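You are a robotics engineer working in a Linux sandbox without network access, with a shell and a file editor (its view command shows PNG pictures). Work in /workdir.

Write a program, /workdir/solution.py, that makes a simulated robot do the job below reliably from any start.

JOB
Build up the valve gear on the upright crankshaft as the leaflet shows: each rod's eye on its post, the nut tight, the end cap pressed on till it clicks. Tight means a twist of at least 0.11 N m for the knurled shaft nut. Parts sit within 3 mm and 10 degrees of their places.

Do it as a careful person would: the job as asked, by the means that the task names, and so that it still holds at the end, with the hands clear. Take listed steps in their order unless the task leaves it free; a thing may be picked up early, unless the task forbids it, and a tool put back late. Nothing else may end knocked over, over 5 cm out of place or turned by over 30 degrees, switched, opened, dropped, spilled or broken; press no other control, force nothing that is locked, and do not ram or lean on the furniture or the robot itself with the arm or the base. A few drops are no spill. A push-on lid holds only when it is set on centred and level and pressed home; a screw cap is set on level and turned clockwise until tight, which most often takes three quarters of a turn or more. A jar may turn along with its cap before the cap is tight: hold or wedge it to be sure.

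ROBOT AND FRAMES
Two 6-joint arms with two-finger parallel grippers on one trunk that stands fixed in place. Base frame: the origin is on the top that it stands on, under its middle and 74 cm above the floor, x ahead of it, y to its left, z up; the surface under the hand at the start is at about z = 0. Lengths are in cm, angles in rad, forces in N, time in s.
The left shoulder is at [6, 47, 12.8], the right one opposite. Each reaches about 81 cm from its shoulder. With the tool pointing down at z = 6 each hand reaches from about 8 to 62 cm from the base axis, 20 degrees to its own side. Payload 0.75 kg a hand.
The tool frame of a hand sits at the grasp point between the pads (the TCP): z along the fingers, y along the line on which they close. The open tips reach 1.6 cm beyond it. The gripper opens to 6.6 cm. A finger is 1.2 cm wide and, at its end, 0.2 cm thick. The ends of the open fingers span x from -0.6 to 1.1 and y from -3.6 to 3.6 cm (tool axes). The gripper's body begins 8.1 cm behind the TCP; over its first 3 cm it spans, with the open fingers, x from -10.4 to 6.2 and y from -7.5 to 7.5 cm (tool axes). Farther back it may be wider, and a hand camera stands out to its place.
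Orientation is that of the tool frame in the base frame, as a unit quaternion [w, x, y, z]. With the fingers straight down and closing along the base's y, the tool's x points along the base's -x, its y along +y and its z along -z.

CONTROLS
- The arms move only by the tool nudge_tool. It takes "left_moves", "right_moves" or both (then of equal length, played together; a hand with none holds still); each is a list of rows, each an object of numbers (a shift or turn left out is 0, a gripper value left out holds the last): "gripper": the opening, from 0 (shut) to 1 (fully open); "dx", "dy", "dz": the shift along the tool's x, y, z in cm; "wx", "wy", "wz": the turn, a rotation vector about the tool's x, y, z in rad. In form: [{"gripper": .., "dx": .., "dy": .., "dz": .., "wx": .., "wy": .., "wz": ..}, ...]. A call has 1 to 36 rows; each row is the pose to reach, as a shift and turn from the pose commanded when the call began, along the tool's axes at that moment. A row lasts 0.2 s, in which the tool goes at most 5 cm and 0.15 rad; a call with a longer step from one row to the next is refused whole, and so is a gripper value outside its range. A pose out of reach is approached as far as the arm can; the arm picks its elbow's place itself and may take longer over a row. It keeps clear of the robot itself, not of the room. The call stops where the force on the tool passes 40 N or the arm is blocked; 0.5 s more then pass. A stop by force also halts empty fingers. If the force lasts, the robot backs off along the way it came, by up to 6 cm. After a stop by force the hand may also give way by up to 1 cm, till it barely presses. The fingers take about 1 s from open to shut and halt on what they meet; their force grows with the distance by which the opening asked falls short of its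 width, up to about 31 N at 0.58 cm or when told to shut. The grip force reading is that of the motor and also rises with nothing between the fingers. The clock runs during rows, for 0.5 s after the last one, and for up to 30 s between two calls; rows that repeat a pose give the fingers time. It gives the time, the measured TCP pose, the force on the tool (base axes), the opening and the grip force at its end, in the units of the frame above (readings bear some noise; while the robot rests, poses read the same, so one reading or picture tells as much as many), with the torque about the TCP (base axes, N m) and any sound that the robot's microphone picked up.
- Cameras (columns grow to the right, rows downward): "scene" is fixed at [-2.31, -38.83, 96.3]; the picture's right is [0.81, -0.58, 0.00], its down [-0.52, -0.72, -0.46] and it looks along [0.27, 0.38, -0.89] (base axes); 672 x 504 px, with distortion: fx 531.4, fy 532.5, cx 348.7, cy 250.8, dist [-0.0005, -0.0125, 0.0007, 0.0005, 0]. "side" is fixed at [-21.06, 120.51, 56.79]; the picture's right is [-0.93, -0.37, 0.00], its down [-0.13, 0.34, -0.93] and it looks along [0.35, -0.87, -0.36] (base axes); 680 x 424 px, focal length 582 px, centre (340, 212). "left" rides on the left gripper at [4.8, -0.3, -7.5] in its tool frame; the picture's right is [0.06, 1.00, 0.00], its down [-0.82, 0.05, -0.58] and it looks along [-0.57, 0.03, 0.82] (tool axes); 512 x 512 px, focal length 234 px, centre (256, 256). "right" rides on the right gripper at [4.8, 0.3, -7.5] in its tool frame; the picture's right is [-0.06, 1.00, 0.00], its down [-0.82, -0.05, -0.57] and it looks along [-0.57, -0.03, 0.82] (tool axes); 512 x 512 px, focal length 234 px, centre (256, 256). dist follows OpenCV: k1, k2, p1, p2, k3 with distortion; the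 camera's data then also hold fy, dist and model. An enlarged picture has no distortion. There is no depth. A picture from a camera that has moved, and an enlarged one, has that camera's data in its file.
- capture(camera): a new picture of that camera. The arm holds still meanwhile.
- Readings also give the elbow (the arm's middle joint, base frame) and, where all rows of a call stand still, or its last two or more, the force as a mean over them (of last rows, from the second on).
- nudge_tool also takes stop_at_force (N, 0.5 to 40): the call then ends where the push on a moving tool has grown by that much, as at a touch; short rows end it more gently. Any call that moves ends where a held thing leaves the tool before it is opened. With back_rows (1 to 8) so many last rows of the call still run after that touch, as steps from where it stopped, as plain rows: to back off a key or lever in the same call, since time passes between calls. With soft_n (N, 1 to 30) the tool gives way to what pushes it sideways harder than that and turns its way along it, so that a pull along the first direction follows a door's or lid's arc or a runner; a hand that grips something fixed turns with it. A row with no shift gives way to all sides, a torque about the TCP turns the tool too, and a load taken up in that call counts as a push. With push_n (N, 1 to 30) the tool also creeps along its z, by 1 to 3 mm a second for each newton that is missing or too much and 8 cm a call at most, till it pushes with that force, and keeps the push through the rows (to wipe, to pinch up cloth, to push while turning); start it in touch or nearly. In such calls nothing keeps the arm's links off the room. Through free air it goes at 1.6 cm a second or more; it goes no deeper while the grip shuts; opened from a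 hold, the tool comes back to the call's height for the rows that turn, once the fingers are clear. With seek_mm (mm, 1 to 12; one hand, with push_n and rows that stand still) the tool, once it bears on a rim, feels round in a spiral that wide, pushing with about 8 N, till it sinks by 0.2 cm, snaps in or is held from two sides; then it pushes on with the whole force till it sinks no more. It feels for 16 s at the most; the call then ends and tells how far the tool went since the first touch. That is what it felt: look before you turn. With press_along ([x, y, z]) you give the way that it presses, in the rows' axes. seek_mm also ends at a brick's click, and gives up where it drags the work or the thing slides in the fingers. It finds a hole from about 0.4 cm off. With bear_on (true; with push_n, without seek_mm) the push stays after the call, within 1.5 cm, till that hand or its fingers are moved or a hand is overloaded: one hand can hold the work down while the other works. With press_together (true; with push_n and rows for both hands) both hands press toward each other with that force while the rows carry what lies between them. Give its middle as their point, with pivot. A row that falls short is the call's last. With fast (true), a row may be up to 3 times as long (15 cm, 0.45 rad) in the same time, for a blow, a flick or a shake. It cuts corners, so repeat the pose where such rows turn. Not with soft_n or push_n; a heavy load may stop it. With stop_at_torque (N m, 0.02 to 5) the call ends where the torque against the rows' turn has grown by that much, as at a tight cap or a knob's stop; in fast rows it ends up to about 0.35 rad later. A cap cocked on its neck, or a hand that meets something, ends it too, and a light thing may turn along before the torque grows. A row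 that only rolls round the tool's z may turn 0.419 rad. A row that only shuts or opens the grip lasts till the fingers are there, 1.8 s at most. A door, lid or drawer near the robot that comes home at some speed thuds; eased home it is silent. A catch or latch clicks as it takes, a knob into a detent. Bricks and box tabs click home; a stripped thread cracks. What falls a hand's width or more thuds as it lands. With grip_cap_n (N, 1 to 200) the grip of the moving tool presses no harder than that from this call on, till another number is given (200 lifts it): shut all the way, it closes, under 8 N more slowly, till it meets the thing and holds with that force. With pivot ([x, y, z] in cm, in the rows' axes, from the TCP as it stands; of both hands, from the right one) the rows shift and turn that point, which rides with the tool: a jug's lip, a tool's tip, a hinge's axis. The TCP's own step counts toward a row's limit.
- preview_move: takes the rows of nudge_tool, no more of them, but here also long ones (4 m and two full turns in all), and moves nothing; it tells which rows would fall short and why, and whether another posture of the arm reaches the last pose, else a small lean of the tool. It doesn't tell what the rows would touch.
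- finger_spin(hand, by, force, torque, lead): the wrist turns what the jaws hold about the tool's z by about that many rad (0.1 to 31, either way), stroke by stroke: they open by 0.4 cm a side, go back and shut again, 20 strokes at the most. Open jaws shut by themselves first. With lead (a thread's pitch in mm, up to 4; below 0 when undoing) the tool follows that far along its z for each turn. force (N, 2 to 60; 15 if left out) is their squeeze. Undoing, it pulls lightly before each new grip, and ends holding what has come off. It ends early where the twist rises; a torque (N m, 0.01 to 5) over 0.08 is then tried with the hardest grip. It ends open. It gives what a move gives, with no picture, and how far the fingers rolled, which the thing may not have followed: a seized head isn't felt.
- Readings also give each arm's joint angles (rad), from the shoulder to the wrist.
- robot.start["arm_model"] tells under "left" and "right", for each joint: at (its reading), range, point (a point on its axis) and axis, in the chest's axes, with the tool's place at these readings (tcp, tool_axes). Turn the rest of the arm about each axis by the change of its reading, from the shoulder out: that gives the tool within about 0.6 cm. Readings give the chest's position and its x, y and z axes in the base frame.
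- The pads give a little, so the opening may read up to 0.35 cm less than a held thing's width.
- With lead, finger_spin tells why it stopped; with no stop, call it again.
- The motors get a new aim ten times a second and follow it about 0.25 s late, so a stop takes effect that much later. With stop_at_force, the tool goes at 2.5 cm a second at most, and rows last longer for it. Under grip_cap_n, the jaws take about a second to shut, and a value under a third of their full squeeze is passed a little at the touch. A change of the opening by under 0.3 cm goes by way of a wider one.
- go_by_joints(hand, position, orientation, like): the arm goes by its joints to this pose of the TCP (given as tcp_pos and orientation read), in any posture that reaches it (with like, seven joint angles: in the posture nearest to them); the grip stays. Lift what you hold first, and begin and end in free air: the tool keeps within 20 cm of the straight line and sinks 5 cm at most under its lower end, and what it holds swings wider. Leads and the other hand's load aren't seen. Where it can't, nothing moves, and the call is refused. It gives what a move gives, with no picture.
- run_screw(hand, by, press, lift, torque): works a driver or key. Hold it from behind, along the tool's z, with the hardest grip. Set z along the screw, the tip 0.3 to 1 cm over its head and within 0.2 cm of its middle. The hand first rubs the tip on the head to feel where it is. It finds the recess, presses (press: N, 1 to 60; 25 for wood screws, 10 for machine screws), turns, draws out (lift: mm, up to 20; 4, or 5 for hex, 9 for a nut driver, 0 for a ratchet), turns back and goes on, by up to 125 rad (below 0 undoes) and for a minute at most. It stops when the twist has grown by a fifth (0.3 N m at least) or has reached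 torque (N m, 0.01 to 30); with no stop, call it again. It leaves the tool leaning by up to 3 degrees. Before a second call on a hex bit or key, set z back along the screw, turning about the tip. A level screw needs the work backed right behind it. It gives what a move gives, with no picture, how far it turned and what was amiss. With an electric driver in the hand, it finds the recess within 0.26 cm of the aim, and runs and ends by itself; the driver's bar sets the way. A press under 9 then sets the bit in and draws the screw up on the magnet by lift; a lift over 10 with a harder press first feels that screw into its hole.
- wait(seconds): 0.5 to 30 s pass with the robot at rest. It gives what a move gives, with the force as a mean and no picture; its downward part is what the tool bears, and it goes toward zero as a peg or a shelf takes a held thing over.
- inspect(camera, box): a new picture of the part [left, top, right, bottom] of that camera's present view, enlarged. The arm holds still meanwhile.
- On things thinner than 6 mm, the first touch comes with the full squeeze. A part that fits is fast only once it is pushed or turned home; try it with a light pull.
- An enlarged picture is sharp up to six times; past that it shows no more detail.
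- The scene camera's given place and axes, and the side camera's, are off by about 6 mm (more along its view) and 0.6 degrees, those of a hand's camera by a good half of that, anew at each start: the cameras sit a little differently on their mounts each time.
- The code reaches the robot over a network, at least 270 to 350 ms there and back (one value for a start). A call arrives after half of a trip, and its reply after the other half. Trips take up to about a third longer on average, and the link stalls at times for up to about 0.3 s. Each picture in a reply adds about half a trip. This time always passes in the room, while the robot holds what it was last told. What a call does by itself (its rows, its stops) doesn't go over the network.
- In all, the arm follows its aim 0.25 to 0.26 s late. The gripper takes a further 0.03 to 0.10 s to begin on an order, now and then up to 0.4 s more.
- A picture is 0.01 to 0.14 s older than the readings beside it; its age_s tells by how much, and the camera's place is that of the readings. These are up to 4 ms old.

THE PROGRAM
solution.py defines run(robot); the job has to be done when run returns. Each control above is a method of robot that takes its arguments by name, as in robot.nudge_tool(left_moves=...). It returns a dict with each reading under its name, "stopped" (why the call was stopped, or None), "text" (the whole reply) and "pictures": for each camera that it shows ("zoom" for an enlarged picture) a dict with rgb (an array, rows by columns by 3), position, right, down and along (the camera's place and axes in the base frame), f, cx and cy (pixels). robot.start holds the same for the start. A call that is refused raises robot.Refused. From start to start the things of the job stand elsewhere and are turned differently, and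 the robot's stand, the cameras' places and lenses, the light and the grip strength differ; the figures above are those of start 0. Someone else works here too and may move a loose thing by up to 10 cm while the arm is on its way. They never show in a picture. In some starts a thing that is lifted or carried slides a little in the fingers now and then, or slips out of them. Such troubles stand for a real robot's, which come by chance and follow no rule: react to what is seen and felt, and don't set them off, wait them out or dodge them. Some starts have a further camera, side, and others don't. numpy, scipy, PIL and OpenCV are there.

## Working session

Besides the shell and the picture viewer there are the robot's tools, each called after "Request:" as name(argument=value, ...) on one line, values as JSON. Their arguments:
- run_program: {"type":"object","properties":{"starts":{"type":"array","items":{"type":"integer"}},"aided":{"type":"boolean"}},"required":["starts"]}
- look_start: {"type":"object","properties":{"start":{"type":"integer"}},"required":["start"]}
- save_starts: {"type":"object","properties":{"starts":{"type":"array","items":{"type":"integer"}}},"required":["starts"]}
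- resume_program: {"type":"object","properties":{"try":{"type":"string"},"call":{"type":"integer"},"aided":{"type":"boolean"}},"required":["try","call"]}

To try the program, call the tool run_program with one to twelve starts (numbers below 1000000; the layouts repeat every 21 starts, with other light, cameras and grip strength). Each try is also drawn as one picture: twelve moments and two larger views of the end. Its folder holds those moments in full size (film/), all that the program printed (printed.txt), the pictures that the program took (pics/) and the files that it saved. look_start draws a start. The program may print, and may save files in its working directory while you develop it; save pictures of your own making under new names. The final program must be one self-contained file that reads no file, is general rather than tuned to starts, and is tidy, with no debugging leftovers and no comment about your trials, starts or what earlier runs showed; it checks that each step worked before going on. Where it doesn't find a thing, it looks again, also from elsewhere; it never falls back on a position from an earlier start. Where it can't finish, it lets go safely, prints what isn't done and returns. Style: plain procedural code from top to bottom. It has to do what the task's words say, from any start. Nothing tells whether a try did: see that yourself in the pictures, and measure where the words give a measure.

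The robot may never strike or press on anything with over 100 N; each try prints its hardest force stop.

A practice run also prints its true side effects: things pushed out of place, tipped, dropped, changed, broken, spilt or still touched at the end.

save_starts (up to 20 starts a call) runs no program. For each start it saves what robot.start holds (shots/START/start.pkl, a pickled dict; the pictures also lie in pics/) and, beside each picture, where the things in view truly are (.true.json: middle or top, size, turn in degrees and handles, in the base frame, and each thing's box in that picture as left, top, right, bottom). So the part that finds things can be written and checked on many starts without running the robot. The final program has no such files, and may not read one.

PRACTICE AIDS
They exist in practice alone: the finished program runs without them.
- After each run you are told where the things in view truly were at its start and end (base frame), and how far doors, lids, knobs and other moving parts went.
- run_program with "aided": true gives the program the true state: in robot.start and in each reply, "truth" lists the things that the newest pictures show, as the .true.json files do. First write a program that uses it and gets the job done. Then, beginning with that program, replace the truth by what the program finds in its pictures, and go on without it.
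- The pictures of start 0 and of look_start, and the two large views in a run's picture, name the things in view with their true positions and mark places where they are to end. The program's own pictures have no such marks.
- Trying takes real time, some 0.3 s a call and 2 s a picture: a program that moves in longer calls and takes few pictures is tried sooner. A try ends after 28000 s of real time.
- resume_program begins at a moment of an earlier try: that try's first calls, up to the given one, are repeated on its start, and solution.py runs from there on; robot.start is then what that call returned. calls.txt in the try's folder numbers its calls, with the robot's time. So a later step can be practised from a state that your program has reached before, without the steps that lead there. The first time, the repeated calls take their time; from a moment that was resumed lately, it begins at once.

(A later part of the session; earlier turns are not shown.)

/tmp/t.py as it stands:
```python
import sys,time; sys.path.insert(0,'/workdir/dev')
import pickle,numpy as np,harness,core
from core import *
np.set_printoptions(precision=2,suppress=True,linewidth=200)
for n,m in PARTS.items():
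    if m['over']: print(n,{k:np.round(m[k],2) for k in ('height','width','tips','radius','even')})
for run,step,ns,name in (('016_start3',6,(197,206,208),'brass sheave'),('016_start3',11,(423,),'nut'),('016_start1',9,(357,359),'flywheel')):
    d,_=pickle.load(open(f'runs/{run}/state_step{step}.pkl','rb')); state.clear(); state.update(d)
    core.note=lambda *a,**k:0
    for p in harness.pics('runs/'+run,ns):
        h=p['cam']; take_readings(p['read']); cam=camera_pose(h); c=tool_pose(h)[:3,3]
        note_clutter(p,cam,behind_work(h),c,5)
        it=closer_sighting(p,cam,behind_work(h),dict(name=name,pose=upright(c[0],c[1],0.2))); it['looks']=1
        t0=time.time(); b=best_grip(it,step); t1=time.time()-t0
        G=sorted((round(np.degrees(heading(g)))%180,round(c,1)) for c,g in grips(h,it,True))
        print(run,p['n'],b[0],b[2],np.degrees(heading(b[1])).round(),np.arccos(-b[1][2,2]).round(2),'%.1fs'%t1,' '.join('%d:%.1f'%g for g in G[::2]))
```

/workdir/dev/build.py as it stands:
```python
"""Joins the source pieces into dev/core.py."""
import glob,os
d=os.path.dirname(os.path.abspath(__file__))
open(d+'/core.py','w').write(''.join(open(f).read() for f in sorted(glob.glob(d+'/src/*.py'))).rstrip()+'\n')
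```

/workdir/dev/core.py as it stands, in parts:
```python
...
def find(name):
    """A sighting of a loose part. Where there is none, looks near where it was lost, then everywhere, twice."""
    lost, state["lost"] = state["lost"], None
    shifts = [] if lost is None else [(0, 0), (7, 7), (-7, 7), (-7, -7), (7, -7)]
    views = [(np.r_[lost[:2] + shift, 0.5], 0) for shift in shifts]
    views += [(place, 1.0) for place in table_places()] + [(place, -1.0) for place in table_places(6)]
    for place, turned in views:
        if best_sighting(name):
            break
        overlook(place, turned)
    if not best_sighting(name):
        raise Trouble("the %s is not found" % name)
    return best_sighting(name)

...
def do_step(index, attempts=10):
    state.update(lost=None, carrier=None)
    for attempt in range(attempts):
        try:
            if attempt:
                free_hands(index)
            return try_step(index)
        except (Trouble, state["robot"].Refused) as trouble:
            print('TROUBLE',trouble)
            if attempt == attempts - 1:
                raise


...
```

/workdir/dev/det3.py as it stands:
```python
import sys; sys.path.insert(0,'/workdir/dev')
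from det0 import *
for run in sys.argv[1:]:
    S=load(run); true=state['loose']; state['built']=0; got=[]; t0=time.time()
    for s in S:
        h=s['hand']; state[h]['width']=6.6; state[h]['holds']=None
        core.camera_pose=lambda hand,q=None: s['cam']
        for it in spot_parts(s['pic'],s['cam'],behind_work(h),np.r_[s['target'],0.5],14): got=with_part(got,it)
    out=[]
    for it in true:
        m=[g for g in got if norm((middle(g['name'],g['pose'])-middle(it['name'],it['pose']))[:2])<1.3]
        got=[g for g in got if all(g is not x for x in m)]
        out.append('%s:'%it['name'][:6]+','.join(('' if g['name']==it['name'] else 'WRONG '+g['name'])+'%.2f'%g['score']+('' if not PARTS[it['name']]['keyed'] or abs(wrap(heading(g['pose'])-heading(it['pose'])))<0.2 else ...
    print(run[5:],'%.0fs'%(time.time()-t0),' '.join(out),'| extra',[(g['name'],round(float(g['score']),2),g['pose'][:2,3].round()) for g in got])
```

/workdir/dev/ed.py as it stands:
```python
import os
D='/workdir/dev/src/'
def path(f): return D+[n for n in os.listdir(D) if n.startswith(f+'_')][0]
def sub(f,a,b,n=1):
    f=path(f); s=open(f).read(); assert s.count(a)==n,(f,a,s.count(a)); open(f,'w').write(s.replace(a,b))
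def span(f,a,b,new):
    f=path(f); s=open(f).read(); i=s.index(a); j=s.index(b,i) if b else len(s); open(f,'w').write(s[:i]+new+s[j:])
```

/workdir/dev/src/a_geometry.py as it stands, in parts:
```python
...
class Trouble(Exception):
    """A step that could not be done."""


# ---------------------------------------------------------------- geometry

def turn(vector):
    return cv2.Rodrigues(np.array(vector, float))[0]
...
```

```bash
cd /workdir && sed -i "s/np.round(m\[k\],2)/np.round(float(m[k]),2)/" /tmp/t.py && python3 dev/build.py && python3 dev/undef.py; python3 /tmp/t.py; cat dev/det0.py dev/stats.py dev/mont.py dev/dv.py dev/undef.py; ls runs | tr '\n' ' '; df -h /workdir | tail -1
```

```text
undefined {'note', 'save', 'note_survey'} unused {'run', '_'}
lying bush {'height': np.float64(2.51), 'width': np.float64(2.6), 'tips': np.float64(0.66), 'radius': np.float64(1.3), 'even': np.float64(0.0)}
lying bright sheave {'height': np.float64(3.37), 'width': np.float64(3.5), 'tips': np.float64(1.09), 'radius': np.float64(1.75), 'even': np.float64(0.0)}
lying brass sheave {'height': np.float64(3.37), 'width': np.float64(3.5), 'tips': np.float64(1.09), 'radius': np.float64(1.75), 'even': np.float64(0.0)}
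lying black sheave {'height': np.float64(3.37), 'width': np.float64(3.5), 'tips': np.float64(1.09), 'radius': np.float64(1.75), 'even': np.float64(0.0)}
lying coupling {'height': np.float64(3.0), 'width': np.float64(3.0), 'tips': np.float64(0.9), 'radius': np.float64(1.5), 'even': np.float64(0.0)}
lying nut {'height': np.float64(2.24), 'width': np.float64(2.24), 'tips': np.float64(0.52), 'radius': np.float64(1.15), 'even': np.float64(0.0)}
lying cap {'height': np.float64(1.62), 'width': np.float64(1.62), 'tips': np.float64(0.21), 'radius': np.float64(0.8), 'even': np.float64(0.0)}
upturned bush {'height': np.float64(1.2), 'width': np.float64(2.6), 'tips': np.float64(0.2), 'radius': np.float64(1.3), 'even': np.float64(1.0)}
upturned bright sheave {'height': np.float64(1.2), 'width': np.float64(3.5), 'tips': np.float64(0.5), 'radius': np.float64(1.75), 'even': np.float64(0.0)}
upturned brass sheave {'height': np.float64(1.2), 'width': np.float64(3.5), 'tips': np.float64(0.5), 'radius': np.float64(1.75), 'even': np.float64(0.0)}
upturned black sheave {'height': np.float64(1.2), 'width': np.float64(3.5), 'tips': np.float64(0.5), 'radius': np.float64(1.75), 'even': np.float64(0.0)}
upturned collar {'height': np.float64(1.1), 'width': np.float64(3.95), 'tips': np.float64(0.4), 'radius': np.float64(2.0), 'even': np.float64(1.0)}
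016_start3 197 right False -95.0 0.0 0.2s 5:4.1 15:4.3 25:4.7 45:5.3 55:5.5 65:4.3 75:2.8 85:1.9 95:2.7 105:3.7 115:4.7 125:5.2 135:5.0 145:5.0 155:4.5 165:4.0 175:4.1
016_start3 206 right False -95.0 0.0 0.2s 5:6.0 15:6.3 25:6.8 45:6.3 55:6.3 65:6.0 75:5.5 85:5.4 95:5.1 105:5.0 115:5.1 125:4.9 135:5.0 145:5.0 155:5.4 165:5.4 175:5.8
016_start3 208 right False -95.0 0.0 0.2s 5:3.4 15:3.9 25:4.4 45:5.1 55:4.8 65:3.4 75:2.1 85:0.9 95:1.8 105:3.2 115:4.3 125:4.8 135:4.2 145:3.4 155:3.1 165:3.0 175:3.2
016_start3 423 right False 101.0 0.0 0.2s 1:5.4 11:5.8 21:7.2 31:8.1 41:9.1 61:5.0 71:4.1 81:3.0 91:2.7 101:3.0 111:3.9 121:5.3 131:6.6 141:7.1 151:6.9 161:7.4 171:7.5
016_start1 357 left True 150.0 0.0 0.3s 0:1.1 20:4.3 40:5.5 50:4.9 60:3.5 70:2.5 80:2.3 90:2.9 110:3.2 120:3.0 130:2.1 140:1.2 150:0.8 160:0.8 170:1.0
016_start1 359 left True 160.0 0.0 0.3s 0:3.0 20:5.6 40:6.0 50:4.7 60:3.5 70:3.1 80:2.9 90:2.2 110:1.4 120:2.2 130:2.5 140:2.6 150:2.0 160:2.0 170:2.4
import sys; sys.path.insert(0,'/workdir/dev')
from dv import *
import aided, core
from dev_tools import *
from scipy import ndimage
FAM={'bush':(1.28,0.62),'bright sheave':(1.4,),'bronze rod':(1.8,1.42),'green rod':(1.8,1.42),'collar':(1.1,0.62),'flywheel':(2.83,2.255),'coupling':(1.5,0.62),'nut':(1.11,0.43),'cap':(0.8,)}
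fam=lambda n:'bright sheave' if 'sheave' in n else n
def load(run):
    S=pickle.load(open(run+'/survey.pkl','rb')); d,_=pickle.load(open(run+'/state_survey.pkl','rb')); state.clear(); state.update(d); return S
def cover(s):
    cam=s['cam']; f=behind_fingers(s['hand'],6.6)
    f=behind(dict(solids=bare_stand()['solids'][1:]),inv(cam)@state['stand'],f)
    L=inv(state['leaflet'])@cam; n=np.array([np.cos(LEAFLET_LEAN),0,-np.sin(LEAFLET_LEAN)])
    def g(seen):
        p=apply(L,seen); e=L[:3,3]; t=(e@n)/((e-p)@n+1e-9); c=e+(p-e)*t[:,None]
        return f(seen)|((p@n>0)&(abs(c[:,1])<21)&(c[:,2]<26.5))
    return g
def detect(s):
    pic,cam,cov=s['pic'],s['cam'],cover(s); centre=np.r_[s['target'],1.4]; size,cell=384,0.1
    spec=smooth_spectrum(plan_view(pic,cam,centre,size,cell,cov),0.8); out=[]
    for name,radii in FAM.items():
        m=PARTS[name]
        sc=match_map(spec,dict(solids=[],marks=[(0,0,r,0) for r in radii]),cam,centre,pose(centre),cell)
        rows,cols=np.nonzero((sc==ndimage.maximum_filter(sc,15))&(sc>0.2))
        for r,c in sorted(zip(rows,cols),key=lambda rc:-sc[rc])[:5]:
            p=centre+np.array([c-size//2,r-size//2,0])*cell
            p=cam[:3,3]+(p-cam[:3,3])*(0.2+m['height']-cam[2,3])/(p[2]-cam[2,3])
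            rod=m['length']>0
            guess=upright(p[0],p[1],0.2)@pose(-np.r_[m['centre'],0]*(not rod))
            T,score=measure(pic,cam,name,guess,0.7,np.radians(np.arange(0,360,4 if rod else 20)),(0.3,0.3,0.2,0.01,0.01,0.1),cov,rod)
            a=len(crossings(pic,m,inv(cam)@T,3,0.1,0.7,None)[0]) if score>0 else 1
            c=crossings(pic,m,inv(cam)@T,3,0.1,0.7,cov); n=len(edges(m,apply(inv(T),cam[:3,3]),0.1)[0])
            out.append(dict(name=name,T=T,score=score,ring=sc[r,c] if False else sc[r,cols[list(rows).index(r)]],vis=0 if c is None else len(c[0])/n))
    return out
if __name__=='__main__':
    for run in sys.argv[1:]:
        S=load(run); t0=time.time(); R=[detect(s) for s in S]; print(run,time.time()-t0,sum(map(len,R)))
        pickle.dump(R,open(run+'/det0.pkl','wb'))
import sys,re,glob,numpy as np,collections
np.set_printoptions(precision=2,suppress=True,linewidth=220)
runs=[r for a in sys.argv[1:] for r in sorted(glob.glob(f'/workdir/runs/{int(a):03d}_*'))]
vec=lambda s:np.array(s.split(),float)
sc=collections.defaultdict(list); pk=collections.defaultdict(list); off=collections.defaultdict(list)
for r in runs:
    t=open(r+'/out.txt').read(); st=[]; cur=collections.Counter()
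    for l in t.split('\n'):
        m=re.match(r'\[\d+\] (stand|look|held|seat) ([a-z ]*?) ?(-?\d\.\d\d) \[([^\]]*)\]',l)
        if m:
            sc[m[1],m[2]].append(float(m[3])); off[m[1],m[2]].append(vec(m[4]))
            if m[1]=='stand': st.append(np.hypot(*vec(m[4])[:2]))
        m=re.match(r'\[\d+\] peck (\d+\.\d)',l)
        if m: cur[m[1]]+=1
        m=re.match(r'\[\d+\] DONE (\d+) (.*)',l)
        if m: pk[int(m[1]),m[2]].append('/'.join(map(str,cur.values()))); cur=collections.Counter()
    print(r[14:],'stand',np.array(st))
for k in sorted(sc):
    o=np.array(off[k]); print(k,len(sc[k]),'score min %.2f 10%% %.2f med %.2f'%tuple(np.percentile(sc[k],[0,10,50])),'' if k[0]=='look' else 'max off %s'%abs(o).max(0))
for k in sorted(pk): print(k,' '.join(pk[k]))
import sys,cv2,glob,numpy as np,os
def mont(files,cols,size,out='/tmp/a.png'):
    ims=[]
    for f in files:
        im=cv2.imread(f) if isinstance(f,str) else f
        h,w=im.shape[:2]; k=size/max(h,w)
        im=cv2.resize(im,(int(w*k),int(h*k)),interpolation=cv2.INTER_AREA if k<1 else cv2.INTER_CUBIC)
        if isinstance(f,str): cv2.putText(im,os.path.basename(f)[:-4],(3,14),0,.45,(255,0,255),1)
        ims.append(im)
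    H=max(i.shape[0] for i in ims); W=max(i.shape[1] for i in ims)
    ims=[cv2.copyMakeBorder(i,0,H-i.shape[0],0,W-i.shape[1],0) for i in ims]
    while len(ims)%cols: ims.append(np.zeros_like(ims[0]))
    cv2.imwrite(out,np.vstack([np.hstack(ims[i:i+cols]) for i in range(0,len(ims),cols)]))
if __name__=='__main__':
    run,cols,size=sys.argv[1],int(sys.argv[2]),int(sys.argv[3])
    d=glob.glob(f'/workdir/runs/{int(run):03d}_*')[0]
    fs=[]
    for a in sys.argv[4:]:
        if '-' in a:
            lo,hi=map(int,a.split('-'))
        else: lo=hi=int(a)
        for i in range(lo,hi+1): fs+=sorted(glob.glob(f'{d}/pics/{i:03d}_*.png'))
    mont(fs,cols,size)
"""Development drawing helpers."""
from core import *
import pickle,json,glob,time,os,sys
from mont import mont
np.set_printoptions(precision=3,suppress=True,linewidth=200)
def draw(pic,model,T,step=0.1,covered=None,k=1,im=None,col=None):
    im=cv2.resize(pic['rgb'][:,:,::-1],None,fx=k,fy=k,interpolation=cv2.INTER_CUBIC).copy() if im is None else im
    c=crossings(pic,model,T,3,step,0.7,covered)
    if c is not None:
        P,u,n,off,g=c; o,w=nearest_edge(off,g,np.zeros(len(P)),0.8)
        for a,ww in zip(u,w): cv2.circle(im,tuple(int(v) for v in (((a+.5)*k-.5)*16)),14,col or ((0,255,0) if ww>.5 else (255,0,255)),-1,cv2.LINE_AA,4)
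    return im
def label(im,t,y=14,col=(255,0,255)):
    cv2.putText(im,t,(3,y),0,.5,col,1,cv2.LINE_AA); return im
def shot(n):
    r=pickle.load(open(f'/workdir/shots/{n}/start.pkl','rb')); th={}
    for f in glob.glob(f'/workdir/shots/{n}/pics/*.true.json'):
        for t in json.load(open(f))['things']: th[(t['name'],tuple(t['centre']))]=t
    return r,list(th.values())
class Fake:
    def __init__(s,r): s.start=r
from scipy.spatial import cKDTree
def all_edges(model,eye,step):
    pieces=[p for s in model['solids'] for p in outline(*s,eye,step)]
    for m in model['marks']: pieces.append(ring(*m[:4],step,*m[4:]) if np.ndim(m[0])==0 else line(*m,step))
    return np.vstack([p for p,_ in pieces])
def ba(views,make,par,free,sigs,step=0.06,psd=0.3):
    """views: dicts with pics, T, T0, prior, covered."""
    par=dict(par); K=len(free)
    for sig in sigs:
        H=np.eye(K)/psd**2; b=np.zeros(K); keep=[]; allw=[]
        for v in views:
            mk=v.get('make',make); model=mk(par); pert=[mk({**par,k:par[k]+1e-6}) for k in free]
            T=v['T']; eye=inv(T)[:3,3]; P0=all_edges(model,eye,step); tree=cKDTree(P0)
            disp=[all_edges(m,eye,step) for m in pert]; disp=np.array([(d-P0)/1e-6 if len(d)==len(P0) else 0*P0 for d in disp])
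            W=1/np.square(v['prior']); A=np.diag(W); B=np.zeros((6,K)); a=-W*to_vector(inv(v['T0'])@T); ws=[]
            for p in v['pics']:
                c=crossings(p,model,T,int(max(3,sig*2.5)),step,0.7,v.get('covered'))
                if c is None: continue
                P,u,n,off,g=c; idx=tree.query(P)[1]; C=apply(T,P); o,w=nearest_edge(off,g,np.zeros(len(P)),sig); allw.append(w); ws.append(w)
                q=np.c_[n,-(n*C[:,:2]).sum(1)/C[:,2]]*(p['f']/C[:,2:])@T[:3,:3]
                J=np.c_[q,np.cross(P,q)]; Jp=np.einsum('knd,nd->nk',disp[:,idx],q); k=w/(2*sig)**2
                A+=J.T@(J*k[:,None]); B+=J.T@(Jp*k[:,None]); a+=J.T@(k*o); H+=Jp.T@(Jp*k[:,None]); b+=Jp.T@(k*o)
            v['score']=np.concatenate(ws).mean() if ws else 0
            Ai=inv(A); H-=B.T@Ai@B; b-=B.T@Ai@a; keep.append((Ai,B,a))
        d=np.linalg.solve(H,b)
        for k,x in zip(free,d): par[k]+=x
        for v,(Ai,B,a) in zip(views,keep): v['T']=v['T']@to_pose(Ai@(a-B@d))
    sd=np.sqrt(np.diag(inv(H)))
    print('score %.3f'%np.concatenate(allw).mean(),' '.join(f'{k}={par[k]:.3f}({s:.3f})' for k,s in zip(free,sd)))
    return par
import ast,builtins,sys
src=open(sys.argv[1] if len(sys.argv)>1 else '/workdir/dev/core.py').read(); t=ast.parse(src)
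defined=set(dir(builtins)); top=set()
for n in ast.walk(t):
    if isinstance(n,(ast.FunctionDef,ast.ClassDef)): defined.add(n.name); top.add(n.name)
    if isinstance(n,ast.Name) and isinstance(n.ctx,ast.Store): defined.add(n.id); top.add(n.id)
    if isinstance(n,ast.arg): defined.add(n.arg)
    if isinstance(n,ast.alias): defined.add(n.asname or n.name); top.add(n.asname or n.name)
    if isinstance(n,ast.ExceptHandler) and n.name: defined.add(n.name)
used={n.id for n in ast.walk(t) if isinstance(n,ast.Name) and isinstance(n.ctx,ast.Load)}
print('undefined',used-defined,'unused',top-used)
003_start1 004_start1 005_start1 006_start0 006_start1 006_start11 006_start6 007_start0 007_start10 007_start5 008_start0 008_start10 008_start5 009_start0 009_start10 009_start2 010_start0 011_start0 012_start0 012_start10 012_start12 012_start14 012_start18 012_start4 013_start18 014_start0 014_start10 015_start10 016_start1 016_start2 016_start3 016_start5 016_start7 016_start8 /dev/vda        252G  3.0G   79G   4% /
```

```bash
cd /workdir && python3 dev/det3.py runs/012_start{0,4,10,12,14,18} runs/014_start{0,10}
```

```text
Traceback (most recent call last):
  File "/workdir/dev/det3.py", line 8, in <module>
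    for it in spot_parts(s['pic'],s['cam'],behind_work(h),np.r_[s['target'],0.5],14): got=with_part(got,it)
              ~~~~~~~~~~^^^^^^^^^^^^^^^^^^^^^^^^^^^^^^^^^^^^^^^^^^^^^^^^^^^^^^^^^^^^
  File "/workdir/dev/core.py", line 1146, in spot_parts
    doubts = sum(old["name"] == item["name"] and overlap(old, item) for old in state["doubted"])
                                                                               ~~~~~^^^^^^^^^^^
KeyError: 'doubted'
```

```bash
cd /workdir && sed -i "s/state\['built'\]=0;/state['built']=0; state['doubted']=[];/" dev/det3.py && python3 dev/det3.py runs/012_start{0,4,10,12,14,18} runs/014_start{0,10}
```

```text
012_start0 21s bush:0.89 bright:0.77 bronze:0.65 black :0.85 bronze:0.83 collar:0.93 brass :0.74 green :0.76 collar:0.89 flywhe:1.15 coupli:0.82 nut:0.94 cap:0.74 | extra []
012_start4 17s bush:0.90 bright:0.86 bronze:0.86 black :0.67 bronze:0.84 collar:0.95 brass :0.76 green :0.79 collar:0.86 flywhe:1.14 coupli:0.84 nut:0.92 cap:0.72 | extra []
012_start10 12s bush:0.91 bright:0.88 bronze:0.83 black :0.83 bronze:0.87 collar:0.89 brass :0.77@ green :0.81 collar:0.86 flywhe:0.89 coupli:0.84 nut:0.93 cap:0.70 | extra []
012_start12 11s bush:0.92 bright:0.73 bronze:0.88 black :0.81@ bronze:0.81 collar:0.91 brass :0.75 green :0.67 collar:0.85 flywhe:1.09 coupli:0.77 nut:0.83 cap:0.76 | extra []
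012_start14 14s bush:0.91 bright:0.83 bronze:0.81 black :WRONG bright sheave0.68@ bronze:0.83 collar:0.96 brass :0.63 green :0.86 collar:0.90 flywhe:1.17 coupli:0.60@ nut:0.93 cap:0.72 | extra []
012_start18 13s bush:0.92 bright:0.70 bronze:0.66 black :0.74@ bronze:0.88 collar:0.91 brass :WRONG bright sheave0.80@ green :0.77 collar:0.92 flywhe:1.16 coupli:0.85 nut:0.94 cap:0.54 | extra []
014_start0 13s bush:0.90 bright:0.77 bronze:0.65 black :0.83 bronze:0.82 collar:0.92 brass :0.74 green :0.75 collar:0.89 flywhe:1.17 coupli:0.79 nut:0.95 cap:0.74 | extra []
014_start10 10s bush:0.90 bright:0.88 bronze:0.82 black :0.85 bronze:0.86 collar:0.87 brass :WRONG bright sheave0.77@ green :0.80 collar:0.86 flywhe:0.90 coupli:0.85 nut:0.94 cap:0.69 | extra []
```

```bash
cd /workdir && python3 - <<'E'
import sys; sys.path.insert(0,'dev')
from ed import *
sub('a','''    """A step that could not be done."""
''','''    """A step that could not be done."""


class Missing(Trouble):
    """A part that a search of the whole table did not turn up."""
''')
sub('g','raise Trouble("the %s is not found" % name)','raise Missing("the %s is not found" % name)')
sub('k','if attempt == attempts - 1:','if attempt == attempts - 1 or isinstance(trouble, Missing):')
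E
python3 dev/build.py && python3 dev/undef.py; cp -r dev/src dev/src_017
```

```text
undefined {'note', 'save', 'note_survey'} unused {'_', 'run'}
```

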